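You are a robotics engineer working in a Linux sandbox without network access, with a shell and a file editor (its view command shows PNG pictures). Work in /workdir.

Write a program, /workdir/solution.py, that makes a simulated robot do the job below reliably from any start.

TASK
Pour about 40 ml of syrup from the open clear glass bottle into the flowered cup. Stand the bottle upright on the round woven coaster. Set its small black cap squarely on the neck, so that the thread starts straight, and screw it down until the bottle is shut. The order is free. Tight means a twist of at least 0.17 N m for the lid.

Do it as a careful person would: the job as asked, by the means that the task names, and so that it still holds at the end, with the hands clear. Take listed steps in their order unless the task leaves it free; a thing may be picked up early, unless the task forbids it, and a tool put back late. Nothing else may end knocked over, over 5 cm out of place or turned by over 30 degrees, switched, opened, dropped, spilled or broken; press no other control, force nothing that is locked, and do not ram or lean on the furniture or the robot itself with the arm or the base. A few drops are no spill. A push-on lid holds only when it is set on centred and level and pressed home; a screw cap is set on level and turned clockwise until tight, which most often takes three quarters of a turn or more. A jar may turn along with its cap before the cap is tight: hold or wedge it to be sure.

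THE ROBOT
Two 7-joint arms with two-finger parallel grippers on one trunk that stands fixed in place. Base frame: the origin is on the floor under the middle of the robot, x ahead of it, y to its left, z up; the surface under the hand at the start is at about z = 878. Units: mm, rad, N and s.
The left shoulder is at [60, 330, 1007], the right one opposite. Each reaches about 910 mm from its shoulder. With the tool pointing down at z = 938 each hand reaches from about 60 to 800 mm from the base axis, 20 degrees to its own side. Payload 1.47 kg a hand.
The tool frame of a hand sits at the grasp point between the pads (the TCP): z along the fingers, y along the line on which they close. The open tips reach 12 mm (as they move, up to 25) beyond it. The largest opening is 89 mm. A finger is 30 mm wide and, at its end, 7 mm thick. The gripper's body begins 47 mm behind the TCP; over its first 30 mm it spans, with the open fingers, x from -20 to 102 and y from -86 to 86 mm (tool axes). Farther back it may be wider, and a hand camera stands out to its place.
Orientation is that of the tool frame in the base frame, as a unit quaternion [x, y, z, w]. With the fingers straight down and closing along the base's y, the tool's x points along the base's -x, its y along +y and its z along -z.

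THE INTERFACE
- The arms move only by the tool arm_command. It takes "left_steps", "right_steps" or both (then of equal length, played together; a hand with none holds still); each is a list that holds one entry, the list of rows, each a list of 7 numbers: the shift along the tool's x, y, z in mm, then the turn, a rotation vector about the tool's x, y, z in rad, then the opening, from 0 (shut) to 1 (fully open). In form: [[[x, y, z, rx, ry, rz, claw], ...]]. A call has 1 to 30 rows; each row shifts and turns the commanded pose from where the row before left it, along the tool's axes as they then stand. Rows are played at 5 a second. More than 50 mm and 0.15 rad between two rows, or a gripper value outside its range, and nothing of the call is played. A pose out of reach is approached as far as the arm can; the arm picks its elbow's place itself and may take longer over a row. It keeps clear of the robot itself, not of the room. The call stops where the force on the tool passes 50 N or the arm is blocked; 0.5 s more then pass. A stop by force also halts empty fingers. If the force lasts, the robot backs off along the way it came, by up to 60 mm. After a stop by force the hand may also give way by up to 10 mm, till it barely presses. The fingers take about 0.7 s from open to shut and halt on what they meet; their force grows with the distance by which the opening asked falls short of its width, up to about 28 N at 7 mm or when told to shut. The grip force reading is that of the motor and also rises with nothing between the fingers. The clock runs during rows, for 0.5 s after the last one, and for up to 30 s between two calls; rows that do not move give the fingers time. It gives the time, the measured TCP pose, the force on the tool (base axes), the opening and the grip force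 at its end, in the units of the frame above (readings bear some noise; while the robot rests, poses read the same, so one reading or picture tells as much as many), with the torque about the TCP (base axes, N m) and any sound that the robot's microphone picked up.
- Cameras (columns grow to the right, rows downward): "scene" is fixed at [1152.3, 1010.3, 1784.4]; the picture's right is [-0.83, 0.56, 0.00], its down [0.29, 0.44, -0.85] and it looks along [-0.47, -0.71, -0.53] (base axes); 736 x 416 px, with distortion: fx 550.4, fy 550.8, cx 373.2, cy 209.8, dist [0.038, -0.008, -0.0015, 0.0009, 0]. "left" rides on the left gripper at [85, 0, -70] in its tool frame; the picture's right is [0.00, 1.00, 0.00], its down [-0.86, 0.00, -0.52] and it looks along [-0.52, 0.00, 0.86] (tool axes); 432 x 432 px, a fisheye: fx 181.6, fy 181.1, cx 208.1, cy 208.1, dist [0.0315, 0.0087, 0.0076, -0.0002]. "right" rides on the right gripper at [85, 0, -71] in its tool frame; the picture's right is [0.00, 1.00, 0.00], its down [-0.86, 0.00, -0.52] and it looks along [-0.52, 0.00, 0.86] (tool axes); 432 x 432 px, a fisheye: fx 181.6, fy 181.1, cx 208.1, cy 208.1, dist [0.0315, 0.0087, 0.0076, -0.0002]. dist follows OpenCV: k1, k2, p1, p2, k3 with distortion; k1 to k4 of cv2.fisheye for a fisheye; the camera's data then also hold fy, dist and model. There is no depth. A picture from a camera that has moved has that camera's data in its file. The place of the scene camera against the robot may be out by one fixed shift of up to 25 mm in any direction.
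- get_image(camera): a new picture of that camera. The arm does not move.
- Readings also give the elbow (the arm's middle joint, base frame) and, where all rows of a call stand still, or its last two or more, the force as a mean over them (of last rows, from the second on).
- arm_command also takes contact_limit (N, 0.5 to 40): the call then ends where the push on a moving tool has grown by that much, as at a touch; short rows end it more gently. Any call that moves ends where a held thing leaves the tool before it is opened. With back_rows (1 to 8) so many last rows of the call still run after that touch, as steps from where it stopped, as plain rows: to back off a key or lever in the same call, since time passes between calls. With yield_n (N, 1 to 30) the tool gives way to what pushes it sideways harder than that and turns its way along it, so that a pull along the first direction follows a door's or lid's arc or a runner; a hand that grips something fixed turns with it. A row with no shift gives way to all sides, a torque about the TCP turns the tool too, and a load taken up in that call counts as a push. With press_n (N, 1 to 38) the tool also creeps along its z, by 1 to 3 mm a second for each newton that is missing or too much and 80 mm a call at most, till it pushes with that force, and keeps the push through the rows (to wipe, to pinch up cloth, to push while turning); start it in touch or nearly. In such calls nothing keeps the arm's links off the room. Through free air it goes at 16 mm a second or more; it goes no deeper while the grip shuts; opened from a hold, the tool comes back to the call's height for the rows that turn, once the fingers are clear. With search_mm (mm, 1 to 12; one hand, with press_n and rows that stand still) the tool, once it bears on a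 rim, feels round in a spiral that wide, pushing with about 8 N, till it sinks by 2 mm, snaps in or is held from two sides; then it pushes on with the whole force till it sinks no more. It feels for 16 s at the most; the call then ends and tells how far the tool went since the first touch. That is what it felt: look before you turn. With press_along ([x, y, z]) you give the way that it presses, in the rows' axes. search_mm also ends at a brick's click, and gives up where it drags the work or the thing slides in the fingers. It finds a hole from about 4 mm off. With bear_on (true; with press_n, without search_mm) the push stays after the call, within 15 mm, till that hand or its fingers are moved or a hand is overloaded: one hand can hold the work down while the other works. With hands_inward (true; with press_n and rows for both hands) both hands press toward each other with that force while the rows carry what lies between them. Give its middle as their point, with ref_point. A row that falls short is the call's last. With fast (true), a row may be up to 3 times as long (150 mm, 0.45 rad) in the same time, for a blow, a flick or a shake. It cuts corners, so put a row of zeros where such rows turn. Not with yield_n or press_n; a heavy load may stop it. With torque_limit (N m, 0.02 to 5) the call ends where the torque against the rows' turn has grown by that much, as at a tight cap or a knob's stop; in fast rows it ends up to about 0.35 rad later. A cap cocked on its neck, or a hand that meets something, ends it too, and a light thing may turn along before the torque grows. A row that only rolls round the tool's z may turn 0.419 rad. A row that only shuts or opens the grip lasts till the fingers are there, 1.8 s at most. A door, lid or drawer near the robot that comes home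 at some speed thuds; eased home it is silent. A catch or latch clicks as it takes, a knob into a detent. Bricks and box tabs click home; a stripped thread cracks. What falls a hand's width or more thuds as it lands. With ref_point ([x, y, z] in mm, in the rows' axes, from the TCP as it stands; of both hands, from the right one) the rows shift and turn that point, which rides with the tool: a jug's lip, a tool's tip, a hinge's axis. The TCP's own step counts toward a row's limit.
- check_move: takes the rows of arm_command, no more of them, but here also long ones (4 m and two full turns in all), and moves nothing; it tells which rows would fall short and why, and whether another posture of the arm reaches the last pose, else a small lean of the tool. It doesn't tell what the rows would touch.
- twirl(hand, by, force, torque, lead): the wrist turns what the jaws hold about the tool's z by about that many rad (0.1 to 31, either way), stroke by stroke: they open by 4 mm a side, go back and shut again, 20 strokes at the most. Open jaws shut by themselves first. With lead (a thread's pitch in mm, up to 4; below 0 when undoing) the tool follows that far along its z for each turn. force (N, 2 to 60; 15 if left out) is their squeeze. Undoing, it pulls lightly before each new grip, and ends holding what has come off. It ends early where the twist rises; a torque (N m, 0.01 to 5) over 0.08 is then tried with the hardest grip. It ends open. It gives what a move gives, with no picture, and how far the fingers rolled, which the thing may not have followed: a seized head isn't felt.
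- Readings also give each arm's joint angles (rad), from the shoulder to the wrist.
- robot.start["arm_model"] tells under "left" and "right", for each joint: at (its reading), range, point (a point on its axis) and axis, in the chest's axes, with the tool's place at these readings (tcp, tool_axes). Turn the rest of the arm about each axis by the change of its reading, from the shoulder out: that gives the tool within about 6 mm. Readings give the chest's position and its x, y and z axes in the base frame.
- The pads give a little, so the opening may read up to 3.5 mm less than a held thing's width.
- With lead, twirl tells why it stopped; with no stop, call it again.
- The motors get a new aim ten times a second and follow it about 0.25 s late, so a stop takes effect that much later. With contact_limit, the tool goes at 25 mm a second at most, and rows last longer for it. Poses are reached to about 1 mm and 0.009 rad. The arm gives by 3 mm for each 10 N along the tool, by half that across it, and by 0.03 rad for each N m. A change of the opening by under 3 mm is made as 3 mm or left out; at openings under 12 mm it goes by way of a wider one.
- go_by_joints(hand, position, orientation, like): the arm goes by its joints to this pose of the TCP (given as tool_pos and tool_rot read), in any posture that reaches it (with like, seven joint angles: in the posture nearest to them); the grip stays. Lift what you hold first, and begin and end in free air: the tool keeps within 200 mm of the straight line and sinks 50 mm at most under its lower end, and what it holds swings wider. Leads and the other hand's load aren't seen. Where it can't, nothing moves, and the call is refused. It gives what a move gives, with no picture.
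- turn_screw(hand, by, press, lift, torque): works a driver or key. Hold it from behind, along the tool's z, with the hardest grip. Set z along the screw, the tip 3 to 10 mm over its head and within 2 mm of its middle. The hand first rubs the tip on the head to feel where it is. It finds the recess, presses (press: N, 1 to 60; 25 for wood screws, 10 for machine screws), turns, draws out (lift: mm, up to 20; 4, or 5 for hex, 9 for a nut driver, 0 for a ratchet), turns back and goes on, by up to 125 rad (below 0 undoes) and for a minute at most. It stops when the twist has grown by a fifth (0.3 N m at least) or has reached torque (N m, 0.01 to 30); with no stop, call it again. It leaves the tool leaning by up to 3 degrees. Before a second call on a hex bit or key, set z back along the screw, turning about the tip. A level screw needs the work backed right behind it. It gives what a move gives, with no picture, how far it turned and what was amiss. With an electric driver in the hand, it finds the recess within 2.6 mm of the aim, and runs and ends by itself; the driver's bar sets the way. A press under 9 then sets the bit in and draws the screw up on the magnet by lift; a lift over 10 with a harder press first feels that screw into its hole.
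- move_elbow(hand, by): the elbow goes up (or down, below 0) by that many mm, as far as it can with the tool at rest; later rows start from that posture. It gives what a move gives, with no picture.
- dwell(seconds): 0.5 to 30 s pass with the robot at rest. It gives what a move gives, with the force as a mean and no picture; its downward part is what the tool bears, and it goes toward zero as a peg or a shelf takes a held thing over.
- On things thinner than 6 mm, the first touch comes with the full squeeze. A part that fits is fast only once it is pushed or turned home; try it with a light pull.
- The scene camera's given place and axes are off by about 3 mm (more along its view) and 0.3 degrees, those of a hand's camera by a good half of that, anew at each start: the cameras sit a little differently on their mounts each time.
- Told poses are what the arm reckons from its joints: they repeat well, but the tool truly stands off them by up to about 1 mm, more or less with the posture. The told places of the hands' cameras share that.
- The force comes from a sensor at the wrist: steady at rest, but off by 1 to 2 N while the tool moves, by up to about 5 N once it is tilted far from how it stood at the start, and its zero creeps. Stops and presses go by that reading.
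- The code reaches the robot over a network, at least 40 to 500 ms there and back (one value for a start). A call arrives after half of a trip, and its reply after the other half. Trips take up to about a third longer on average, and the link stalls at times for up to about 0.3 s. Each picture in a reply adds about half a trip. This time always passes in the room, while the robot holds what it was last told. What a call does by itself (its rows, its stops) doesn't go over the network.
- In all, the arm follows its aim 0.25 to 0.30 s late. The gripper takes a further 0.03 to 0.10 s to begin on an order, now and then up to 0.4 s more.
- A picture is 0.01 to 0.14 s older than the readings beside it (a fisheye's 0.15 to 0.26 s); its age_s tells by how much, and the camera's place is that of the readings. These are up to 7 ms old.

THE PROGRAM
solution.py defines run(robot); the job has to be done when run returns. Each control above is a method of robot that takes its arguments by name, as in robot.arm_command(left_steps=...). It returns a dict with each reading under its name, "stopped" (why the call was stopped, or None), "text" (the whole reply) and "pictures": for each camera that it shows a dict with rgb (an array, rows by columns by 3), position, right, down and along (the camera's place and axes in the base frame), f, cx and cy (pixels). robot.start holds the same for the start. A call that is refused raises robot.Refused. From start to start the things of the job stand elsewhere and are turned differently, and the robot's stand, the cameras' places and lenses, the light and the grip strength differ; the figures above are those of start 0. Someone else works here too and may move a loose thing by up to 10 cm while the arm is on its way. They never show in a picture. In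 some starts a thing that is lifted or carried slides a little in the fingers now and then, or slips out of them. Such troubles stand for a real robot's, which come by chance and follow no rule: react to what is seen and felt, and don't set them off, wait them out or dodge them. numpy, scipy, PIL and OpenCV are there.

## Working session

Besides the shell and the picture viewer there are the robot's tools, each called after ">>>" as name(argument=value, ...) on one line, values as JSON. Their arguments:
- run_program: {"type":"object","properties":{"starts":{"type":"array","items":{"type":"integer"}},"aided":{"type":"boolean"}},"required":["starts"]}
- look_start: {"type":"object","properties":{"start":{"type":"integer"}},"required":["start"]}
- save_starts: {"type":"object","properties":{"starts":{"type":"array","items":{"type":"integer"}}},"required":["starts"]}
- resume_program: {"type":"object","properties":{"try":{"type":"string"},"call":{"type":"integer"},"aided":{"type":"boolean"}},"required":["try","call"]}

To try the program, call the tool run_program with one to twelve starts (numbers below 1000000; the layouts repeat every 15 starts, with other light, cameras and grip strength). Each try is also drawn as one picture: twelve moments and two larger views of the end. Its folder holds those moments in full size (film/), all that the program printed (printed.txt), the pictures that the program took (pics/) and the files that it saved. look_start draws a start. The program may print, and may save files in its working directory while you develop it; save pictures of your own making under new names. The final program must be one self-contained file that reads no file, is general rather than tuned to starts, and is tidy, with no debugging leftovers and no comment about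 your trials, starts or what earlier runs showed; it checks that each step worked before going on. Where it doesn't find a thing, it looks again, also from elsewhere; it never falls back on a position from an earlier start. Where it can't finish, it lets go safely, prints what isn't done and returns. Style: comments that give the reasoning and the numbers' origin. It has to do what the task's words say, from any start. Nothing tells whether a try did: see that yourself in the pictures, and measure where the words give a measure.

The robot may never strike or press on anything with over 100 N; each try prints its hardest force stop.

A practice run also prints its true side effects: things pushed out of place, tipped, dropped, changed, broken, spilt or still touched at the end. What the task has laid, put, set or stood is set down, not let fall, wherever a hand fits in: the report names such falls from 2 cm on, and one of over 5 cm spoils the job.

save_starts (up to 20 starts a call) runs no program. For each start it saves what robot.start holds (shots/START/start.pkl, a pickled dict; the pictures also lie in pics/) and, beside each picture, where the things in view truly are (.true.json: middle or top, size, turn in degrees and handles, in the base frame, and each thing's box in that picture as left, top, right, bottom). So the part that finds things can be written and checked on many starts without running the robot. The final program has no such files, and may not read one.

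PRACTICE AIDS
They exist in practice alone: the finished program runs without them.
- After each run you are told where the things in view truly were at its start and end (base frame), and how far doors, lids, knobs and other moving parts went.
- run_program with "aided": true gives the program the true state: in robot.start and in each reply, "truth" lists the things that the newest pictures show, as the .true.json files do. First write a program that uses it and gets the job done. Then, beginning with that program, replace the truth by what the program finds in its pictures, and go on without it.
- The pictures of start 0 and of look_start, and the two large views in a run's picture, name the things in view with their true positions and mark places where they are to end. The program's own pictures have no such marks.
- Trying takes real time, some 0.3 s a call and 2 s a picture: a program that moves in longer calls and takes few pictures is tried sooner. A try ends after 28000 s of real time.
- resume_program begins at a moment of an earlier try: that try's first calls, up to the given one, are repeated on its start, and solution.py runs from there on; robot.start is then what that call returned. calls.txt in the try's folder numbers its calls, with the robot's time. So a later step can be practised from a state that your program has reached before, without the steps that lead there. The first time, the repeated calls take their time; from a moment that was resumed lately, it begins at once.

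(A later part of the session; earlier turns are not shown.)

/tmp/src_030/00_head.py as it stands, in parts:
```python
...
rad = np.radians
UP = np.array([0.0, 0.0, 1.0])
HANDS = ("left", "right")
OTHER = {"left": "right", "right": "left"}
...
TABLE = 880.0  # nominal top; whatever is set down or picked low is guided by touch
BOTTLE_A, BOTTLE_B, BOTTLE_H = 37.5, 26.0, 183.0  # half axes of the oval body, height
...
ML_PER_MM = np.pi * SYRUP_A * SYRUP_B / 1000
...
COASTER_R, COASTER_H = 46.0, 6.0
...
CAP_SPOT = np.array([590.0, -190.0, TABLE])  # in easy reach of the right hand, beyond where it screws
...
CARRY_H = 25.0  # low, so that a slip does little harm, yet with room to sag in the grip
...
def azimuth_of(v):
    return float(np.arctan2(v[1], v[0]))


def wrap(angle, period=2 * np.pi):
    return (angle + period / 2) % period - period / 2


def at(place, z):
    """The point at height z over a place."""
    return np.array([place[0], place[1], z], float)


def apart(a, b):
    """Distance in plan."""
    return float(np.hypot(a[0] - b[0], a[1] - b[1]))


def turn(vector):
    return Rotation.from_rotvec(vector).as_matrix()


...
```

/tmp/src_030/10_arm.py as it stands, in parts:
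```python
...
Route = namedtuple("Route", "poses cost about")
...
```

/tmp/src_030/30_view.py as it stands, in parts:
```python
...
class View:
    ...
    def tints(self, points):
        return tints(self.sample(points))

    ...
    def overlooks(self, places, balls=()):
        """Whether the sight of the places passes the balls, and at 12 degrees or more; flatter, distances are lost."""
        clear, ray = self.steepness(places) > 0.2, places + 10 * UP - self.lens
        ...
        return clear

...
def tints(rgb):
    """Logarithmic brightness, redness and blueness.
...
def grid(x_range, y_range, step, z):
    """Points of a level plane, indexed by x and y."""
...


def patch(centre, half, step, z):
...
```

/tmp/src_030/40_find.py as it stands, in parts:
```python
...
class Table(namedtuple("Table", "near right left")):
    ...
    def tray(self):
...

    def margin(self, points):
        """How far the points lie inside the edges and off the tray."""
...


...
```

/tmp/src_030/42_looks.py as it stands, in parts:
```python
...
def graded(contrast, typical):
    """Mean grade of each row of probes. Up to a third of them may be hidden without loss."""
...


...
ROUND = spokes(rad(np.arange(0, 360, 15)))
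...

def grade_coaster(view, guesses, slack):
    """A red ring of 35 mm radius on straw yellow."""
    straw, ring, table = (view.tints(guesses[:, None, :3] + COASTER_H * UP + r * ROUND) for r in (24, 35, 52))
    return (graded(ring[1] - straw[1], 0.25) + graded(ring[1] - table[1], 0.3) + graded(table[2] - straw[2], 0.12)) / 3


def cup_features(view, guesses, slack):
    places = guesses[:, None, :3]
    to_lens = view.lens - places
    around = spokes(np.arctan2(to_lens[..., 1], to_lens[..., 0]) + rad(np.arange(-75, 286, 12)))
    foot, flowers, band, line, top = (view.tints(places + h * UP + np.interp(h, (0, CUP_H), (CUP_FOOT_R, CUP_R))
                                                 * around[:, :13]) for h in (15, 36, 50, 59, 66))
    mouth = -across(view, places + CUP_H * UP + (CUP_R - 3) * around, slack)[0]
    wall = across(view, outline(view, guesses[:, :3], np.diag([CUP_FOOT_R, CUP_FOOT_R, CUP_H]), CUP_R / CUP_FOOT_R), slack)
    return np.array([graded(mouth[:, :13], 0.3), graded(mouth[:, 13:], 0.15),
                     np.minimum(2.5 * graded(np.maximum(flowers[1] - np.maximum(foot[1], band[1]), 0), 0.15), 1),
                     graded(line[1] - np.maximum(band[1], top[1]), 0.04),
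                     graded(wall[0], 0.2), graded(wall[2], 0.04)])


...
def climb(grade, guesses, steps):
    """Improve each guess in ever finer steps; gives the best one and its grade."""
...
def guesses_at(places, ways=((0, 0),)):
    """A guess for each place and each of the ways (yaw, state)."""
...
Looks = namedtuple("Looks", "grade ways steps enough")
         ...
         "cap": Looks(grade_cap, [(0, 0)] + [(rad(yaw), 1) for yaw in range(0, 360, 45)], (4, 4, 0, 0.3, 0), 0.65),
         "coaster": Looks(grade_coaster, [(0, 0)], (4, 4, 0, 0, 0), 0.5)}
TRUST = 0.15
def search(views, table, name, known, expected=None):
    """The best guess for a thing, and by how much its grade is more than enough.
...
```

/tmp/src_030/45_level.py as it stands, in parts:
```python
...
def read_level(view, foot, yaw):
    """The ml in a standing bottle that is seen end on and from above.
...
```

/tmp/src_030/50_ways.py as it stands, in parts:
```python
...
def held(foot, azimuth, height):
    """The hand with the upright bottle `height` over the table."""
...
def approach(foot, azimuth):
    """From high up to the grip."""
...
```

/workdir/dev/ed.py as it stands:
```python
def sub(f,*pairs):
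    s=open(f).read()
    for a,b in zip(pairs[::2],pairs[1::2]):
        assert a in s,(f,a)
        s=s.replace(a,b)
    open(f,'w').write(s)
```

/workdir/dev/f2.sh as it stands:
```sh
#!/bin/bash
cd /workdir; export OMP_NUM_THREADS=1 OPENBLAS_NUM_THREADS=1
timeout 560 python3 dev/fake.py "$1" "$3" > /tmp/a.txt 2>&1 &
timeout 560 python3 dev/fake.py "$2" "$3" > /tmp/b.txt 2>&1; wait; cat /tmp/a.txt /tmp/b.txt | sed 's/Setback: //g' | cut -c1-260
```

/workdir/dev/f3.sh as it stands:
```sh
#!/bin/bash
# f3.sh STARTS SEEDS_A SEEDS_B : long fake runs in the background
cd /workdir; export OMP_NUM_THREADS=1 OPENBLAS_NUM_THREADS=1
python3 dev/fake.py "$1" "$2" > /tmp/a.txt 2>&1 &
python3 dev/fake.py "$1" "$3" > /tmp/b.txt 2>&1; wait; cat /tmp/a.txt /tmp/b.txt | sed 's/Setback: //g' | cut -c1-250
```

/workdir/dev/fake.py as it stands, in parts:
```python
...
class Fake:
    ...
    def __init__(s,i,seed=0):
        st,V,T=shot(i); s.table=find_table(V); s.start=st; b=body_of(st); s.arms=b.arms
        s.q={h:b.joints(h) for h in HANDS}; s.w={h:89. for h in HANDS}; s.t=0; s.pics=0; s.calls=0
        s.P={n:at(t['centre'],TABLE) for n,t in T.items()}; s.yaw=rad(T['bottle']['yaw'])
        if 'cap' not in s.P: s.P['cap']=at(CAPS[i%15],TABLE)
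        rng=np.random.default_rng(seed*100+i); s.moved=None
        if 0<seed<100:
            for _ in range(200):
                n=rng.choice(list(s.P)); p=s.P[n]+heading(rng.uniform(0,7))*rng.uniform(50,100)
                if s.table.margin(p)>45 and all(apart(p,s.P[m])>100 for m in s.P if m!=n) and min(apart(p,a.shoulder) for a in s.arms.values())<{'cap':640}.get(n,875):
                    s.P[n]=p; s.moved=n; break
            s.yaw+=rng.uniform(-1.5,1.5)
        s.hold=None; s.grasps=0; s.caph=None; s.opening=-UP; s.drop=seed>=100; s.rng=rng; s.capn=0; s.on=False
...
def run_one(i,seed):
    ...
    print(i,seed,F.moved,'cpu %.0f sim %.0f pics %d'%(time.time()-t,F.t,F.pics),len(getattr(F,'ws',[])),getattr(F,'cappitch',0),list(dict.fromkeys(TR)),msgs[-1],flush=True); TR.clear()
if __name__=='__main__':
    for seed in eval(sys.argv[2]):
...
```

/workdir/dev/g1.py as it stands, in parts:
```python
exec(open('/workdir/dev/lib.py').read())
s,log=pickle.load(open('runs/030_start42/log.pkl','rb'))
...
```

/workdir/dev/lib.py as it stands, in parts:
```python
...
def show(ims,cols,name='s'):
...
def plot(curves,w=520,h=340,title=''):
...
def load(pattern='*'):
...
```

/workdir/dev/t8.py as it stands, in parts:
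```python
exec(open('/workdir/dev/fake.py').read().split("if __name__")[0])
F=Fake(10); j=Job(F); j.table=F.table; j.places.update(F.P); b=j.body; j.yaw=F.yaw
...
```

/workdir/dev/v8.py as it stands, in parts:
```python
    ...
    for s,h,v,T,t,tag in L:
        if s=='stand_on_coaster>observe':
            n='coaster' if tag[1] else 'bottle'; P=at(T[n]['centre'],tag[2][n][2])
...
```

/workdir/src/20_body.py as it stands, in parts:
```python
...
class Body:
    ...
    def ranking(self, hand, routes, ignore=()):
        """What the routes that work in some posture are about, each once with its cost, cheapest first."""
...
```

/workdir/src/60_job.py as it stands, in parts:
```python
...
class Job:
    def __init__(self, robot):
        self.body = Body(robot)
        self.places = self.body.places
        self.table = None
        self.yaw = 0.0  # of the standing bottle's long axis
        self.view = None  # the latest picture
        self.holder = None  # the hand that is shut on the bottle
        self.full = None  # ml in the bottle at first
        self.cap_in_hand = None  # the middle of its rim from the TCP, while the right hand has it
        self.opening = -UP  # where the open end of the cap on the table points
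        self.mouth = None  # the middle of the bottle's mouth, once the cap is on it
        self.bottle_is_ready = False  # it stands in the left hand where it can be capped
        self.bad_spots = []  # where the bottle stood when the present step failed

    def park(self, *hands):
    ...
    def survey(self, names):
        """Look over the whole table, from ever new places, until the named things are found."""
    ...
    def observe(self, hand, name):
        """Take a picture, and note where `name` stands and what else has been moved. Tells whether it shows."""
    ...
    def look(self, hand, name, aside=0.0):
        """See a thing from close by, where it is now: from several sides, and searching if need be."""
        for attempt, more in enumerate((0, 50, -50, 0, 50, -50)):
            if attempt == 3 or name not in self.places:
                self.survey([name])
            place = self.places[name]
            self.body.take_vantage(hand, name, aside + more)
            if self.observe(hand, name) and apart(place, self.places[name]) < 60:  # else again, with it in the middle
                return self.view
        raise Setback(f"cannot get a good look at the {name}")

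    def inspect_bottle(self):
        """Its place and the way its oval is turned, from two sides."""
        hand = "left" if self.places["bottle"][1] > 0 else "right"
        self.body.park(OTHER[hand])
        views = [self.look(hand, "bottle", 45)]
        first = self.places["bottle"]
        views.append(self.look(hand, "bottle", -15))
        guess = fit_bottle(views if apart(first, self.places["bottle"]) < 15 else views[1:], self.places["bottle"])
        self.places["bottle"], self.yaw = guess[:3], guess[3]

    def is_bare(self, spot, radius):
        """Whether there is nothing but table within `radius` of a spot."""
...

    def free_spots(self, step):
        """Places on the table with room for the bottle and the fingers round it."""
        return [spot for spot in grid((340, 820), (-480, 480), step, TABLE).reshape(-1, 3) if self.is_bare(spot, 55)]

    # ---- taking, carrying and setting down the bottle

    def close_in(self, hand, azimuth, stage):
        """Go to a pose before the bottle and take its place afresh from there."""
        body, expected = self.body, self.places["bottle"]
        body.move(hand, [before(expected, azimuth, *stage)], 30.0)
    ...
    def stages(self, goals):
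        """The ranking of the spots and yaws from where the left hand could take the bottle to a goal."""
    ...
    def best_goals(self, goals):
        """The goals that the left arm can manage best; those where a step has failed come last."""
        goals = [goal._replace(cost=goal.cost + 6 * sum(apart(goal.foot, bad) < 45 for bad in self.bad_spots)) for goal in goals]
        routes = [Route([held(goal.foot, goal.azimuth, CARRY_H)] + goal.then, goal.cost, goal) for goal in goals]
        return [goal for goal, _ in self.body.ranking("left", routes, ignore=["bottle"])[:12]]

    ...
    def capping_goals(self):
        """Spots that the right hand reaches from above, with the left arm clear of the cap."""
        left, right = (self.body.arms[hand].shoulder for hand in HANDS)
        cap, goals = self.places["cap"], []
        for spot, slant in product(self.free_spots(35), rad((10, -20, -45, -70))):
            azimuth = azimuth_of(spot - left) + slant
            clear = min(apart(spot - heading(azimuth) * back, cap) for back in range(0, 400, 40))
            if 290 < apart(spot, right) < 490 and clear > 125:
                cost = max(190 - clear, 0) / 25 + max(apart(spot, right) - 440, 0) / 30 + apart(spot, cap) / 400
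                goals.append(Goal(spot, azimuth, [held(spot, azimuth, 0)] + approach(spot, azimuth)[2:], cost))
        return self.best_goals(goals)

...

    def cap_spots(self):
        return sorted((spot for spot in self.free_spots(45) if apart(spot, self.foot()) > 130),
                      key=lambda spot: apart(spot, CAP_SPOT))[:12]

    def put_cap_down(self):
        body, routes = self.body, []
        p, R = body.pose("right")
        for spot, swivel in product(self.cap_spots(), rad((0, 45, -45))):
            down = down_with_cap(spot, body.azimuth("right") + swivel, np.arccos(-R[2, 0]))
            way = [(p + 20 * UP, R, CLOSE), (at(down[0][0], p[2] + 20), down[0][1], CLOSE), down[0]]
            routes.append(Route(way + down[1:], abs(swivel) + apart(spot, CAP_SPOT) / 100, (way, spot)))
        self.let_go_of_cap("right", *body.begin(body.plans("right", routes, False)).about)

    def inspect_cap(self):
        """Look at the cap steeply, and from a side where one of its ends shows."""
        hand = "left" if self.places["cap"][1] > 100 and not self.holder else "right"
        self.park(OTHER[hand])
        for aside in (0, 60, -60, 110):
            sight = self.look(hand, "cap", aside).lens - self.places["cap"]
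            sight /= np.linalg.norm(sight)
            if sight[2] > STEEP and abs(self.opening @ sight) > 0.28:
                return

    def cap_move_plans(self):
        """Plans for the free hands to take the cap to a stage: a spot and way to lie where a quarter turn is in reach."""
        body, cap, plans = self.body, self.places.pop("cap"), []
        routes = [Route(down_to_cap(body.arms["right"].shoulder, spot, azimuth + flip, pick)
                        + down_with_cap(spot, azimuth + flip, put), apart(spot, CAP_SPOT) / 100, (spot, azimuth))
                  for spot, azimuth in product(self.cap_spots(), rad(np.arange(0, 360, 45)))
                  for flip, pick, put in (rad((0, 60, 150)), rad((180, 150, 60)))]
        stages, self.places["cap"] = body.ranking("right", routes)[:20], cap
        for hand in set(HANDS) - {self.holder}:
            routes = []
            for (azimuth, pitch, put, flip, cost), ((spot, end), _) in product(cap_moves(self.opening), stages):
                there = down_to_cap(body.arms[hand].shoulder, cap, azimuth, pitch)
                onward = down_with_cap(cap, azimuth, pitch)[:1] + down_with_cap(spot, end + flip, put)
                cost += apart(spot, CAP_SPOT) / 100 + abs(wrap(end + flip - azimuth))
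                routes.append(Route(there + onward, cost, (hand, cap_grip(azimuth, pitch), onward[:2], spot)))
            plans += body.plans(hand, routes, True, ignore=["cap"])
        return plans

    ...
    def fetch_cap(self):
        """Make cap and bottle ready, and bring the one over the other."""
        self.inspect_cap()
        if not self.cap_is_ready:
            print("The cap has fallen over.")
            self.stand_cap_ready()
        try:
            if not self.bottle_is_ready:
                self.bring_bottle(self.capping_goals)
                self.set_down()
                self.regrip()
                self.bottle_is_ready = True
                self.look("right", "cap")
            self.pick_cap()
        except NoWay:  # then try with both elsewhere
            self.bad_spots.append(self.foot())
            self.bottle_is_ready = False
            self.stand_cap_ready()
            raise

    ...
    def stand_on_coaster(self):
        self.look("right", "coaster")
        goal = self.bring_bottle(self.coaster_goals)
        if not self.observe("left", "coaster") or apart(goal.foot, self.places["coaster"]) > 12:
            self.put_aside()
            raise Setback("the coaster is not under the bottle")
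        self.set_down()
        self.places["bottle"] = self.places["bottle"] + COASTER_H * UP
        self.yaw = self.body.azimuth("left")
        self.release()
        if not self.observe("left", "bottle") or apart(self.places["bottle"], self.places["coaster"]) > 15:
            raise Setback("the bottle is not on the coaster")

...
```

```bash
cd /workdir; ls /tmp/views | tr '\n' ' '; python3 dev/v8.py '030*'
```

```text
008_start0.pkl 008_start1.pkl 008_start2.pkl 009_start6.pkl 010_start1.pkl 010_start13.pkl 017_start16.pkl 017_start19.pkl 018_start16.pkl 018_start19.pkl 019_start16.pkl 020_start15.pkl 020_start17.pkl 020_start18.pkl 020_start20.pkl 021_start21.pkl 021_start22.pkl 021_start23.pkl 021_start24.pkl 021_start25.pkl 021_start26.pkl 021_start27.pkl 021_start28.pkl 021_start29.pkl 021_start33.pkl 022_start25.pkl 023_start25.pkl 024_start26.pkl 025_start30.pkl 025_start36.pkl 025_start37.pkl 025_start38.pkl 026_start37.pkl 027_start37.pkl 028_start37.pkl 029_start37.pkl 030_start31.pkl 030_start32.pkl 030_start34.pkl 030_start35.pkl 030_start39.pkl 030_start40.pkl 030_start41.pkl 030_start42.pkl 030_start43.pkl 030_start44.pkl 030_start48.pkl 030_start53.pkl 030_start31 coaster [-1.2  0.8] 0.51 0.58
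030_start31 bottle [-2.   0.4] 0.21 0.4
030_start32 coaster [-29.8  44.2] -0.12 0.56
030_start32 coaster [0.8 9.2] -0.11 0.57
030_start32 coaster [4.5 8. ] -0.11 0.57
030_start32 coaster [2.2 8.5] 0.17 0.57
030_start32 bottle [3.2 6.5] 0.23 0.4
030_start34 coaster [-0.2  9. ] 0.28 0.56
030_start34 bottle [2.3 7.3] 0.25 0.41
030_start35 coaster [-5.  -3.8] 0.01 0.58
030_start35 bottle [-2.5 -5.5] 0.22 0.4
030_start39 coaster [-0.2  5.2] -0.05 0.57
030_start39 coaster [-1.8  7. ] 0.2 0.56
030_start39 bottle [-0.2  3.9] 0.19 0.39
030_start40 coaster [-5.2  4. ] 0.45 0.57
030_start40 bottle [-3.2  3.2] 0.25 0.39
030_start41 coaster [-0.5  4.5] 0.36 0.58
030_start41 bottle [1.3 0.9] 0.19 0.4
030_start43 coaster [-2.5  2.2] 0.18 0.57
030_start43 bottle [-0.3  0.5] 0.25 0.4
030_start44 coaster [-1.8 -3. ] 0.52 0.56
030_start44 bottle [3.8 6.5] -0.0 0.4
030_start44 coaster [4.  1.5] 0.37 0.59
030_start44 bottle [0.2 1.2] 0.21 0.4
030_start48 coaster [0.2 4.2] -0.16 0.58
030_start48 coaster [0.2 3.5] 0.03 0.57
030_start48 bottle [-3.5  1.9] 0.19 0.39
030_start53 coaster [0.  3.5] 0.29 0.56
030_start53 bottle [3.5 2.9] 0.22 0.4
```

View /workdir/pics/s.png

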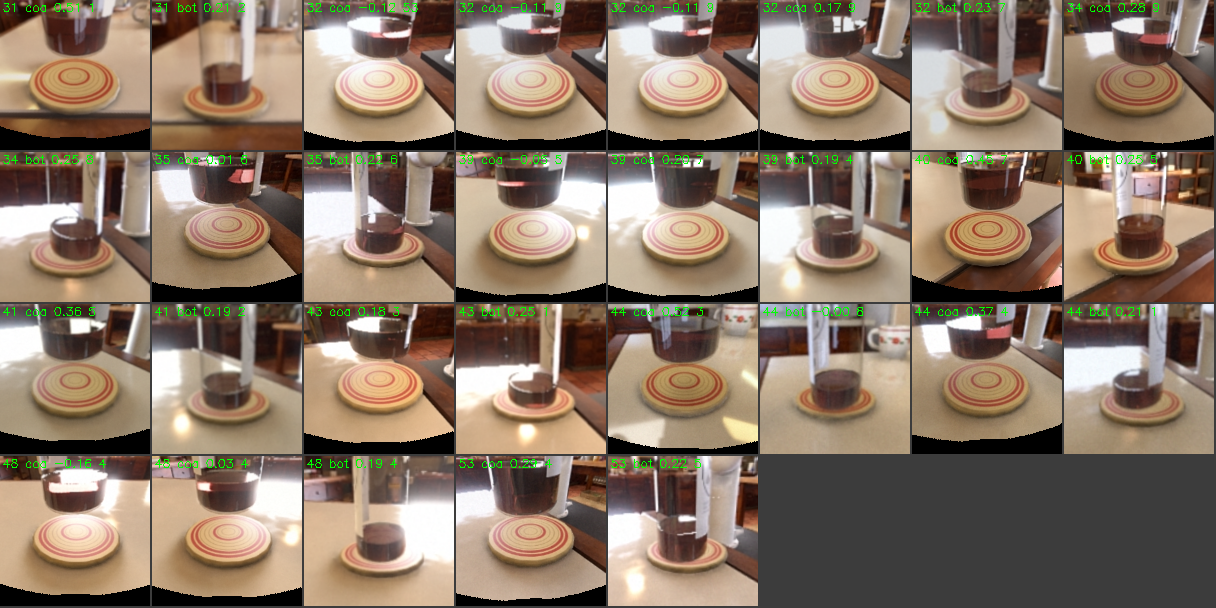

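```bash
cd /workdir; cat > dev/g2.py <<'EOF'
exec(open('/workdir/dev/lib.py').read())
C=[];B=[]; rs=np.arange(0,60,.5)
for name,table,L in load('030*'):
    for s,h,v,T,t,tag in L:
        if s=='stand_on_coaster>observe' and tag[1]:
            P=at(T['coaster']['centre'],TABLE)
            def gr(g,sl):
                tt=v.tints(g[:,None,:3]+COASTER_H*UP+np.concatenate([r*ROUND for r in np.arange(8,44,1.)])[None]).reshape(3,len(g),-1,24)[1]
                return np.nanvar(np.nanmean(tt,axis=2),axis=1)
            g,_=climb(gr,guesses_at(patch(P,10,4,TABLE)),(2,2,0,0,0))
            tt=v.tints(g[:3]+COASTER_H*UP+rs[:,None,None]*ROUND)
            C.append((rs,np.nanmean(tt[1],axis=1)-np.nanmean(tt[1,40:50]))); B.append((rs,np.nanmean(tt[2],axis=1)-np.nanmean(tt[2,40:50])))
            print(name,(g[:2]-P[:2]).round(1))
show([plot(C,620,400,'red'),plot(B,620,400,'blue')],2)
EOF
python3 dev/g2.py
```

```text
030_start31 [-2.6  1. ]
030_start32 [2.  7.4]
030_start32 [2.1 7.4]
030_start32 [2.  7.1]
030_start32 [3.4 6.2]
030_start34 [1.4 7.2]
030_start35 [-1.8 -4.8]
030_start39 [-2.5  3. ]
030_start39 [-0.1  4.9]
030_start40 [-3.8  2.6]
030_start41 [1.2 2.6]
030_start43 [-0.9  0. ]
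030_start44 [ 0.8 -3.1]
030_start44 [1.2 1.4]
030_start48 [-1.4  1.9]
030_start48 [-1.9  2. ]
030_start53 [1.2 1.2]
```

View /workdir/pics/s.png

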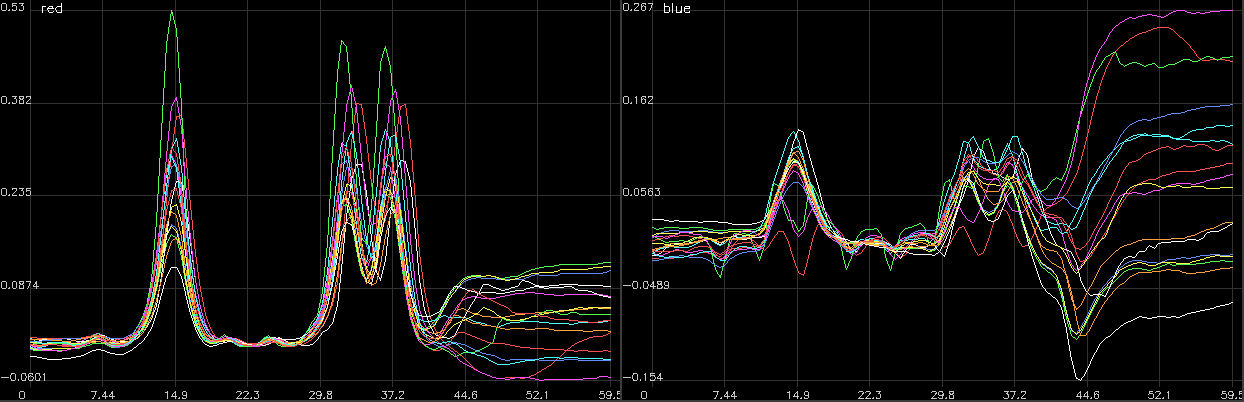

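```bash
cd /workdir; cat > dev/g3.py <<'EOF'
exec(open('/workdir/dev/lib.py').read())
old=grade_coaster
def feats(view,guesses,slack):
    eye,inner,straw,r1,r2,table=(view.tints(guesses[:, None, :3] + COASTER_H * UP + r * ROUND) for r in (5,14.7,24,32.7,37.2,52))
    ring=(r1+r2)/2
    return ring,inner,straw,table,eye
def A(view,guesses,slack):
    ring,inner,straw,table,eye=feats(view,guesses,slack)
    return (graded(ring[1] - straw[1], 0.2) + graded(ring[1] - table[1], 0.25) + graded(table[2] - straw[2], 0.12)) / 3
def B(view,guesses,slack):
    ring,inner,straw,table,eye=feats(view,guesses,slack)
    return 0.35*graded(ring[1] - straw[1], 0.15) + 0.3*graded(ring[1] - table[1], 0.2) + 0.2*graded(table[2] - straw[2], 0.12)+0.15*graded(inner[1]-np.maximum(straw[1],eye[1]),0.08)
def C(view,guesses,slack):
    ring,inner,straw,table,eye=feats(view,guesses,slack)
    return 0.6*graded(ring[1] - np.maximum(straw[1],table[1]), 0.15) + 0.2*graded(table[2] - straw[2], 0.12)+0.2*graded(inner[1]-straw[1],0.1)
G=[old,A,B,C]; R={}
for name,table,L in load('0[23]*'):
    if table is None or name[:3] in('022','023','024','026','027','028','029'): continue
    groups=[('survey',[x[2] for x in L[:2]],{**L[0][3],**L[1][3]})]
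    groups+=[('left' if h=='left' else 'right',[v],T) for s,h,v,T,t,tag in L if s.startswith('stand_on_coaster') and (s=='stand_on_coaster>observe' and isinstance(tag,tuple) and tag[1] or s=='stand_on_coaster>look>observe')]
    for kind,views,T in groups:
        if 'coaster' not in T: continue
        P=at(T['coaster']['centre'],TABLE); row=[]
        for gr in G:
            f=lambda g,sl: np.max([gr(v,g,sl)*v.overlooks(g[:,:3]) for v in views],axis=0)*(table.margin(g)>0)
            gs=guesses_at(grid((table.near, table.tray[0]), (table.right, table.left), 7, TABLE) if kind=='survey' else patch(P,126,7,TABLE))
            sc=f(gs,3.); far=np.hypot(*(gs[:,:2]-P[:2]).T)>25
            g,best=climb(f,gs[~far][np.argsort(-sc[~far])[:2]],(4,4,0,0,0))
            f2=lambda g,sl: f(g,sl)*(np.hypot(*(g[:,:2]-P[:2]).T)>20)
            _,cl=climb(f2,gs[far][np.argsort(-sc[far])[:6]],(4,4,0,0,0))
            row.append((best,cl,apart(g,P),sc[~far].max()-sc[far].max()))
        R.setdefault(kind,[]).append(row)
for k,r in R.items():
    r=np.array(r); print(k,len(r))
    for j in range(len(G)): print('  ',G[j].__name__,'true',np.sort(r[:,j,0])[:4],np.median(r[:,j,0]).round(2),'clutter',np.sort(r[:,j,1])[-3:],'err',np.sort(r[:,j,2])[-3:],'grid margin',np.sort(r[:,j,3])[:3])
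EOF
OMP_NUM_THREADS=1 timeout 550 python3 dev/g3.py
```

```text
survey 30
   grade_coaster true [0.78 0.78 0.82 0.83] 0.86 clutter [0.37 0.37 0.38] err [5.55 6.01 7.85] grid margin [0.4  0.44 0.45]
   A true [0.79 0.8  0.84 0.84] 0.88 clutter [0.39 0.39 0.39] err [5.76 6.01 8.98] grid margin [0.41 0.46 0.46]
   B true [0.85 0.85 0.9  0.9 ] 0.93 clutter [0.38 0.38 0.39] err [5.52 5.75 8.98] grid margin [0.47 0.49 0.5 ]
   C true [0.81 0.81 0.89 0.89] 0.93 clutter [0.27 0.28 0.29] err [5.52 5.75 8.73] grid margin [0.5  0.54 0.55]
right 38
   grade_coaster true [0.   0.   0.1  0.52] 0.83 clutter [0.33 0.33 0.34] err [ 9.3  18.76 21.96] grid margin [-0.24 -0.24 -0.2 ]
   A true [0.   0.   0.09 0.54] 0.84 clutter [0.35 0.35 0.36] err [20.11 22.14 22.14] grid margin [-0.24 -0.24 -0.2 ]
   B true [0.   0.   0.1  0.44] 0.9 clutter [0.31 0.32 0.33] err [11.1  22.14 22.14] grid margin [-0.16 -0.16 -0.14]
   C true [0.   0.   0.07 0.3 ] 0.89 clutter [0.25 0.26 0.28] err [19.29 22.14 22.14] grid margin [-0.11 -0.1  -0.06]
left 20
   grade_coaster true [0.22 0.26 0.27 0.27] 0.6 clutter [0.41 0.42 0.47] err [31.15 31.3  31.42] grid margin [-0.12 -0.11 -0.09]
   A true [0.25 0.28 0.29 0.32] 0.66 clutter [0.43 0.44 0.52] err [10.05 21.82 32.04] grid margin [-0.18 -0.16 -0.15]
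   B true [0.46 0.48 0.5  0.5 ] 0.76 clutter [0.39 0.4  0.4 ] err [ 7.52  7.52 10.3 ] grid margin [0.02 0.04 0.04]
   C true [0.41 0.41 0.44 0.45] 0.76 clutter [0.3  0.3  0.32] err [ 7.59  7.7  10.33] grid margin [0.01 0.01 0.03]
```

```bash
cd /workdir; cat > /tmp/e.py <<'EOF'
exec(open('/workdir/dev/ed.py').read())
s=open('src/42_looks.py').read()
a=s.index('def grade_coaster'); b=s.index('def cup_features')
s=s[:a]+'''def grade_coaster(view, guesses, slack):
    """Straw yellow, with one small red ring and two large ones that blur into a band from afar."""
    small, straw, second, third, table = (view.tints(guesses[:, None, :3] + COASTER_H * UP + r * ROUND)
                                          for r in (14.7, 24, 32.7, 37.2, COASTER_R + 6))
    band = (second[1] + third[1]) / 2 - np.maximum(straw[1], table[1])
    return 0.6 * graded(band, 0.15) + 0.2 * graded(small[1] - straw[1], 0.1) + 0.2 * graded(table[2] - straw[2], 0.12)


'''+s[b:]
open('src/42_looks.py','w').write(s)
sub('src/42_looks.py','Looks(grade_coaster, [(0, 0)], (4, 4, 0, 0, 0), 0.5)','Looks(grade_coaster, [(0, 0)], (4, 4, 0, 0, 0), 0.45)')
sub('src/60_job.py','''        for attempt, more in enumerate((0, 50, -50, 0, 50, -50)):
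            if attempt == 3 or name not in self.places:
                self.survey([name])
''','''        for attempt, more in enumerate((0, 50, -50, 0, 50, -50)):
            if attempt == 3 or name not in self.places:
                self.survey([name])
            self.park(OTHER[hand])
''','''        self.body.park(OTHER[hand])
        views = [self.look(hand, "bottle", 45)]''','''        views = [self.look(hand, "bottle", 45)]''',
'''        self.park(OTHER[hand])
        for aside in (0, 60, -60, 110):''','''        for aside in (0, 60, -60, 110):''',
'''apart(goal.foot, self.places["coaster"]) > 12:''','''apart(goal.foot, self.places["coaster"]) > 16:''',
'''        if not self.observe("left", "bottle") or apart(self.places["bottle"], self.places["coaster"]) > 15:
''','''        if not self.observe("left", "bottle"):
            self.look("left", "bottle")
        if apart(self.places["bottle"], self.places["coaster"]) > 18:
''')
EOF
python3 /tmp/e.py; python3 dev/v8.py '030*' | grep coaster | awk '{printf "%s ", $(NF-1)}'; echo
cat > dev/g4.py <<'EOF'
exec(open('/workdir/dev/lib.py').read())
for name,table,L in load(sys.argv[1]):
    for s,h,v,T,t,tag in L:
        if 'gauge' in s:
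            az=azimuth_of(v.tool_pose[1][:,1])-np.pi/2; ty=rad(T['bottle']['yaw']); P=at(T['bottle']['centre'],TABLE)
            g,sp=search([v],table,'bottle',tag[2],guesses_at(tag[2]['bottle'],product((az,az+np.pi),(20,35))))
            print(name,t,'yaw true-hand %.0f fit-hand %.0f'%(np.degrees(wrap(ty-az,np.pi)),np.degrees(wrap(g[3]-az,np.pi))),'err',((g[:3]-P)@turn(az*UP))[:2].round(1),'ml fit %.1f hand %.1f true %.1f'%(read_level(v,g[:3],g[3]),read_level(v,g[:3],az),read_level(v,g[:3],ty)),'state %.1f'%(g[4]*ML_PER_MM))
EOF
OMP_NUM_THREADS=1 python3 dev/g4.py '030_start4[04]'; grep -h "ml" runs/030_start4[04]/printed.txt; cat /tmp/a.txt /tmp/b.txt | cut -c1-200
```

```text
0.63 0.09 0.13 0.12 0.37 0.45 0.26 0.17 0.44 0.64 0.55 0.4 0.67 0.56 0.1 0.28 0.48 
030_start40 173.9 yaw true-hand -3 fit-hand -4 err [-4.3 -1.8] ml fit 107.7 hand 106.9 true 107.5 state 108.2
030_start40 177.6 yaw true-hand -3 fit-hand -3 err [-4.6 -1.3] ml fit 109.3 hand 108.8 true 109.3 state 109.2
030_start40 181.5 yaw true-hand -3 fit-hand -4 err [-4.3 -1.8] ml fit 108.4 hand 107.9 true 108.3 state 105.0
030_start40 217.4 yaw true-hand -4 fit-hand -6 err [-3.8 -2.2] ml fit 73.9 hand 73.6 true 73.8 state 75.3
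030_start40 221.0 yaw true-hand -4 fit-hand -6 err [-3.2 -2.3] ml fit 73.7 hand 73.3 true 73.7 state 75.3
030_start40 224.7 yaw true-hand -4 fit-hand -5 err [-3.4 -2.2] ml fit 74.5 hand 74.0 true 74.4 state 75.7
030_start40 259.2 yaw true-hand -11 fit-hand -12 err [-3.  -2.5] ml fit 68.1 hand 63.9 true 67.9 state 66.8
030_start40 262.9 yaw true-hand -10 fit-hand -10 err [-3.4 -2.3] ml fit 69.7 hand 63.0 true 69.8 state 71.1
030_start40 266.6 yaw true-hand -11 fit-hand -12 err [-3.6 -1.6] ml fit 69.9 hand 65.2 true 69.4 state 68.9
030_start44 152.2 yaw true-hand -5 fit-hand -6 err [-0.7 -2. ] ml fit 96.1 hand 96.2 true 96.1 state 94.7
030_start44 155.1 yaw true-hand -5 fit-hand -6 err [-0.6 -2.2] ml fit 98.0 hand 98.5 true 98.1 state 97.9
030_start44 157.9 yaw true-hand -6 fit-hand -6 err [-0.7 -2. ] ml fit 95.0 hand 94.2 true 95.0 state 94.4
030_start44 189.6 yaw true-hand -10 fit-hand -12 err [-0.9 -2.1] ml fit 64.3 hand 62.4 true 63.8 state 62.6
030_start44 192.8 yaw true-hand -9 fit-hand -11 err [-0.7 -2. ] ml fit 63.5 hand 62.7 true 63.3 state 61.5
030_start44 195.7 yaw true-hand -10 fit-hand -12 err [-0.5 -2.1] ml fit 63.7 hand 62.6 true 63.3 state 62.6
030_start44 226.9 yaw true-hand -11 fit-hand -12 err [-0.8 -2.1] ml fit 55.8 hand 53.5 true 55.5 state 54.1
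030_start44 229.8 yaw true-hand -10 fit-hand -11 err [-0.6 -1.6] ml fit 54.1 hand 53.2 true 54.0 state 52.3
030_start44 232.8 yaw true-hand -10 fit-hand -12 err [-0.6 -2. ] ml fit 54.7 hand 53.9 true 54.6 state 54.1
0.0 ml poured, 108.4 ml left.
34.5 ml poured, 73.9 ml left.
38.7 ml poured, 69.7 ml left.
0.0 ml poured, 96.1 ml left.
32.5 ml poured, 63.7 ml left.
41.4 ml poured, 54.7 ml left.
0 1 cap cpu 146 sim 524 pics 66 5  l60 r60 r60 r60 r60 l60 l60 r60 ['cap>fetch_cap>bring_bot>begin', 'cap>fetch_cap>bring_bot>take_bott>begin'] Not done: screw the cap on, stand the bottle on the coas
1 1 cup cpu 20 sim 273 pics 32 5  r90 [] Done.
2 1 cup cpu 31 sim 316 pics 38 6  r90 [] Done.
3 1 coaster cpu 15 sim 262 pics 32 5  r90 [] Done.
4 1 coaster cpu 17 sim 295 pics 34 5  r90 [] Done.
0 4 cap cpu 151 sim 515 pics 66 5  l60 l60 l60 r60 l60 l60 l60 r60 ['cap>fetch_cap>bring_bot>begin', 'cap>fetch_cap>bring_bot>take_bott>begin'] Not done: screw the cap on, stand the bottle on the coas
1 4 cup cpu 57 sim 274 pics 37 6  r90 [] Done.
2 4 coaster cpu 34 sim 299 pics 37 6  r90 [] Done.
```

```bash
cd /workdir; cat > dev/g5.py <<'EOF'
"g5.py START SEED: state at the first NoWay that leaves bring_bottle"
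exec(open('/workdir/dev/fake.py').read().replace("if __name__=='__main__':","if 0:"))
import builtins
class Stop(BaseException): pass
_bb=Job.bring_bottle
def bb(self,make):
    try: return _bb(self,make)
    except NoWay:
        global J,MAKE; J,MAKE=self,make; raise Stop()
Job.bring_bottle=bb
try: run_one(int(sys.argv[1]),int(sys.argv[2]))
except Stop: pass
print=builtins.print
b=J.body; print(J.table,b.places,np.degrees(J.yaw),J.holder,MAKE.__name__,TR)
goals=MAKE()
for g in goals: print(g.foot,np.degrees(g.azimuth).round(),round(g.cost,1))
S=J.stages(goals); print(len(S),[(s[0][:2].tolist(),round(np.degrees(s[1])),round(c,1)) for s,c in S][:30])
foot=b.places['bottle']
routes = [Route(approach(foot, azimuth) + [held(foot, azimuth, CARRY_H)], 3 * abs(np.sin(azimuth - J.yaw)), azimuth) for azimuth in J.yaw + rad(np.arange(0, 360, 15))]
for h in HANDS: print(h,[(round(np.degrees(wrap(a))),round(c,1)) for a,c in b.ranking(h,routes)])
EOF
OMP_NUM_THREADS=1 python3 dev/g5.py 0 1;  cat /tmp/a.txt /tmp/b.txt | cut -c1-200
```

```text
Table(near=np.float64(320.0), right=np.float64(-168.0), left=np.float64(472.0)) {'tray': array([1120.,  152.,  880.]), 'cup': array([455.62, 328.65, 880.  ]), 'cap': array([497.06, -55.39, 880.  ]), 'coaster': array([361., -11., 880.]), 'bottle': array([595.48, 277.66, 880.  ])} -110.32287714016859 None capping_goals ['cap>fetch_cap>bring_bot>begin', 'cap>fetch_cap>bring_bot>take_bott>begin']
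0 []
left [(70, np.float64(1.7)), (55, np.float64(2.0)), (40, np.float64(2.8)), (-80, np.float64(2.8)), (-65, np.float64(3.5)), (25, np.float64(4.1))]
right [(70, np.float64(1.1)), (85, np.float64(1.5)), (40, np.float64(3.5)), (55, np.float64(3.5)), (25, np.float64(4.1))]
0 1 cap cpu 146 sim 524 pics 66 5  l60 r60 r60 r60 r60 l60 l60 r60 ['cap>fetch_cap>bring_bot>begin', 'cap>fetch_cap>bring_bot>take_bott>begin'] Not done: screw the cap on, stand the bottle on the coas
1 1 cup cpu 20 sim 273 pics 32 5  r90 [] Done.
2 1 cup cpu 31 sim 316 pics 38 6  r90 [] Done.
3 1 coaster cpu 15 sim 262 pics 32 5  r90 [] Done.
4 1 coaster cpu 17 sim 295 pics 34 5  r90 [] Done.
5 1 cup cpu 41 sim 313 pics 37 6  r75 [] Done.
6 1 coaster cpu 22 sim 270 pics 33 5  r90 [] Done.
0 4 cap cpu 151 sim 515 pics 66 5  l60 l60 l60 r60 l60 l60 l60 r60 ['cap>fetch_cap>bring_bot>begin', 'cap>fetch_cap>bring_bot>take_bott>begin'] Not done: screw the cap on, stand the bottle on the coas
1 4 cup cpu 57 sim 274 pics 37 6  r90 [] Done.
2 4 coaster cpu 34 sim 299 pics 37 6  r90 [] Done.
3 4 coaster cpu 15 sim 264 pics 32 5  r90 [] Done.
```

```bash
cd /workdir; cat > /tmp/e.py <<'EOF'
exec(open('/workdir/dev/ed.py').read())
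sub('src/60_job.py','''    def free_spots(self, step):
        """Places on the table with room for the bottle and the fingers round it."""
        return [spot for spot in grid((340, 820), (-480, 480), step, TABLE).reshape(-1, 3) if self.is_bare(spot, 55)]
''','''    def free_spots(self, step):
        """Places on the table with room for the bottle, and 12 mm to spare for the cameras' error."""
        spots = grid((self.table.near + 52, 820), (self.table.right + 52, self.table.left), step, TABLE)
        return [spot for spot in spots.reshape(-1, 3) if self.is_bare(spot, BOTTLE_A + 12)]

    def misgiving(self, spot):
        """The cost of trying again where the present step has failed."""
        return 6 * sum(apart(spot, bad) < 45 for bad in self.bad_spots)
''','''        """The goals that the left arm can manage best; those where a step has failed come last."""
        goals = [goal._replace(cost=goal.cost + 6 * sum(apart(goal.foot, bad) < 45 for bad in self.bad_spots)) for goal in goals]
''','''        """The goals that the left arm can manage best."""
        goals = [goal._replace(cost=goal.cost + self.misgiving(goal.foot)) for goal in goals]
''','if 290 < apart(spot, right) < 490 and clear > 125:','if 290 < apart(spot, right) < 530 and clear > 115:',
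'product(self.free_spots(35), rad((10, -20, -45, -70)))','product(self.free_spots(30), rad((10, -20, -45, -70)))',
'''                      key=lambda spot: apart(spot, CAP_SPOT))[:12]''','''                      key=self.cap_spot_cost)[:12]''',
'''    def cap_spots(self):''','''    def cap_spot_cost(self, spot):
        return apart(spot, CAP_SPOT) / 100 + self.misgiving(spot)

    def cap_spots(self):''',
'abs(swivel) + apart(spot, CAP_SPOT) / 100','abs(swivel) + self.cap_spot_cost(spot)',
'put), apart(spot, CAP_SPOT) / 100, (spot, azimuth))','put), self.cap_spot_cost(spot), (spot, azimuth))',
'cost += apart(spot, CAP_SPOT) / 100 + abs','cost += self.cap_spot_cost(spot) + abs',
'''            self.bad_spots.append(self.foot())
            self.bottle_is_ready = False
''','''            self.bad_spots += [self.foot(), self.places["cap"]]
            self.bottle_is_ready = False
''',
'# where the bottle stood when the present step failed','# where the bottle or the cap stood when the present step failed')
EOF
python3 /tmp/e.py; sleep 400; cat /tmp/a.txt /tmp/b.txt | cut -c1-220
```

```text
0 1 cap cpu 146 sim 524 pics 66 5  l60 r60 r60 r60 r60 l60 l60 r60 ['cap>fetch_cap>bring_bot>begin', 'cap>fetch_cap>bring_bot>take_bott>begin'] Not done: screw the cap on, stand the bottle on the coaster.
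1 1 cup cpu 20 sim 273 pics 32 5  r90 [] Done.
2 1 cup cpu 31 sim 316 pics 38 6  r90 [] Done.
3 1 coaster cpu 15 sim 262 pics 32 5  r90 [] Done.
4 1 coaster cpu 17 sim 295 pics 34 5  r90 [] Done.
5 1 cup cpu 41 sim 313 pics 37 6  r75 [] Done.
6 1 coaster cpu 22 sim 270 pics 33 5  r90 [] Done.
7 1 bottle cpu 18 sim 265 pics 32 5  r90 [] Done.
8 1 bottle cpu 38 sim 284 pics 37 6  r90 [] Done.
9 1 bottle cpu 13 sim 271 pics 32 5  r90 [] Done.
10 1 cap cpu 67 sim 402 pics 51 8  l60 r90 ['cap>fetch_cap>bring_bot>begin', 'cap>fetch_cap>bring_bot>take_bott>begin'] Done.
11 1 bottle cpu 22 sim 301 pics 37 6  r90 [] Done.
12 1 bottle cpu 35 sim 318 pics 37 6  r90 [] Done.
13 1 bottle cpu 36 sim 292 pics 37 6  r90 [] Done.
14 1 bottle cpu 29 sim 349 pics 37 6  r90 [] Done.
0 2 coaster cpu 13 sim 279 pics 32 5  r90 [] Done.
1 2 coaster cpu 16 sim 255 pics 32 5  r90 [] Done.
2 2 bottle cpu 29 sim 289 pics 37 6  r90 [] Done.
3 2 cap cpu 13 sim 279 pics 33 5  r90 [] Done.
4 2 coaster cpu 17 sim 276 pics 35 5  r90 [] Done.
5 2 cap cpu 36 sim 302 pics 37 6  r90 [] Done.
6 2 coaster cpu 13 sim 255 pics 32 5  r90 [] Done.
7 2 bottle cpu 28 sim 302 pics 37 6  r90 [] Done.
0 4 cap cpu 151 sim 515 pics 66 5  l60 l60 l60 r60 l60 l60 l60 r60 ['cap>fetch_cap>bring_bot>begin', 'cap>fetch_cap>bring_bot>take_bott>begin'] Not done: screw the cap on, stand the bottle on the coaster.
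1 4 cup cpu 57 sim 274 pics 37 6  r90 [] Done.
2 4 coaster cpu 34 sim 299 pics 37 6  r90 [] Done.
3 4 coaster cpu 15 sim 264 pics 32 5  r90 [] Done.
4 4 cap cpu 167 sim 576 pics 66 5  r90 l90 l90 l90 l90 l90 l90 l90 ['cap>fetch_cap>bring_bot>begin', 'cap>fetch_cap>bring_bot>take_bott>begin'] Not done: screw the cap on, stand the bottle on the coaster.
5 4 cup cpu 31 sim 335 pics 37 6  r90 [] Done.
6 4 cap cpu 12 sim 261 pics 32 5  r90 [] Done.
7 4 bottle cpu 13 sim 255 pics 32 5  r90 [] Done.
8 4 cup cpu 15 sim 287 pics 32 5  r90 [] Done.
9 4 bottle cpu 13 sim 252 pics 32 5  r90 [] Done.
10 4 cup cpu 32 sim 299 pics 37 6  r90 [] Done.
11 4 bottle cpu 22 sim 331 pics 37 6  r90 [] Done.
12 4 cap cpu 122 sim 478 pics 62 4  r60 r90 r90 r90 r90 r90 r90 r90 ['cap>fetch_cap>bring_bot>begin', 'cap>fetch_cap>bring_bot>take_bott>begin'] Not done: screw the cap on, stand the bottle on the coaster.
13 4 cup cpu 13 sim 258 pics 32 5  r90 [] Done.
14 4 cap cpu 29 sim 312 pics 37 6  r90 [] Done.
```

```bash
cd /workdir; pkill -f dev/fake.py; sed -i "s/n=rng.choice(list(s.P)); p=/n=rng.choice(list(s.P)); n=[n,n,n,'cap','cap','cup','cup','coaster','coaster','bottle'][seed\/\/10]; p=/" dev/fake.py; grep -n "seed//10" dev/fake.py | cut -c1-120; dev/f2.sh '[0,4,12]' '[0,10]' '[4,1,0]'
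```

```text
14:                n=rng.choice(list(s.P)); n=[n,n,n,'cap','cap','cup','cup','coaster','coaster','bottle'][seed//10]; p=
0 4 cap cpu 31 sim 309 pics 37 6  r90 [] Done.
4 4 cap cpu 39 sim 309 pics 37 6  r75 [] Done.
12 4 cap cpu 18 sim 281 pics 33 5  r90 [] Done.
0 1 cap cpu 34 sim 321 pics 37 6  r90 [] Done.
4 1 coaster cpu 19 sim 299 pics 34 5  r90 [] Done.
12 1 bottle cpu 41 sim 305 pics 37 6  r90 [] Done.
0 0 None cpu 15 sim 287 pics 32 5  r90 [] Done.
4 0 None cpu 44 sim 322 pics 38 6  r90 [] Done.
12 0 None cpu 42 sim 315 pics 38 6  r90 [] Done.
0 4 cap cpu 31 sim 309 pics 37 6  r90 [] Done.
10 4 cup cpu 38 sim 311 pics 37 6  r90 [] Done.
0 1 cap cpu 33 sim 321 pics 37 6  r90 [] Done.
10 1 cap cpu 36 sim 291 pics 37 6  r90 [] Done.
0 0 None cpu 15 sim 287 pics 32 5  r90 [] Done.
10 0 None cpu 38 sim 309 pics 37 6  r90 [] Done.
```

```bash
cd /workdir; (dev/f3.sh 'range(15)' '[30,50,70,90,100,32]' '[31,51,71,91,101,33]' > /tmp/fuzz2.txt 2>&1 &); sleep 2; cat src/*.py > /tmp/all.py; python3 - <<'EOF'
import ast,re
s=open('/tmp/all.py').read(); t=ast.parse(s)
names=set()
for n in ast.walk(t):
    if isinstance(n,(ast.FunctionDef,ast.ClassDef)): names.add(n.name)
    if isinstance(n,ast.Attribute) and isinstance(n.ctx,ast.Store): names.add(n.attr)
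for n in t.body:
    if isinstance(n,ast.Assign):
        for x in ast.walk(n):
            if isinstance(x,ast.Name) and isinstance(x.ctx,ast.Store): names.add(x.id)
    if isinstance(n,(ast.Import,ast.ImportFrom)): names|={a.asname or a.name for a in n.names}
print('unused',[n for n in names if len(re.findall(r'\b'+n+r'\b',s))<2])
print([ (i+1,len(l)) for i,l in enumerate(s.split('\n')) if len(l)>120])
print('no doc',[n.name for n in ast.walk(t) if isinstance(n,(ast.FunctionDef,ast.ClassDef)) and not ast.get_docstring(n)])
EOF
```

```text
unused ['minimize']
[(524, 123), (762, 123), (778, 125), (785, 123), (885, 122), (1008, 121), (1282, 127), (1328, 123), (1491, 122), (1510, 123), (1511, 125), (1601, 122)]
no doc ['heading', 'azimuth_of', 'wrap', 'turn', 'patch', 'spokes', 'cup_features', 'grade_cup', 'bottle_features', 'grade_bottle', 'retreat', 'pour_path', 'Job', 'run', '__init__', '__init__', 'gap', '__init__', 'call', 'pose', 'joints', 'width', 'rows', 'still', 'shift', '__init__', 'hidden', 'tints', 'tray', 'stretch', 'grade', 'grade', 'rate', '__init__', 'park', 'shut_on_bottle', 'grasp', 'carry', 'carries', 'taking_routes', 'cap_is_ready', 'cap_spot_cost', 'cap_spots', 'put_cap_down', 'goals_off_cap', 'check_cap_held', 'cap', 'coaster_goals', 'stand_on_coaster', 'sunk']
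```

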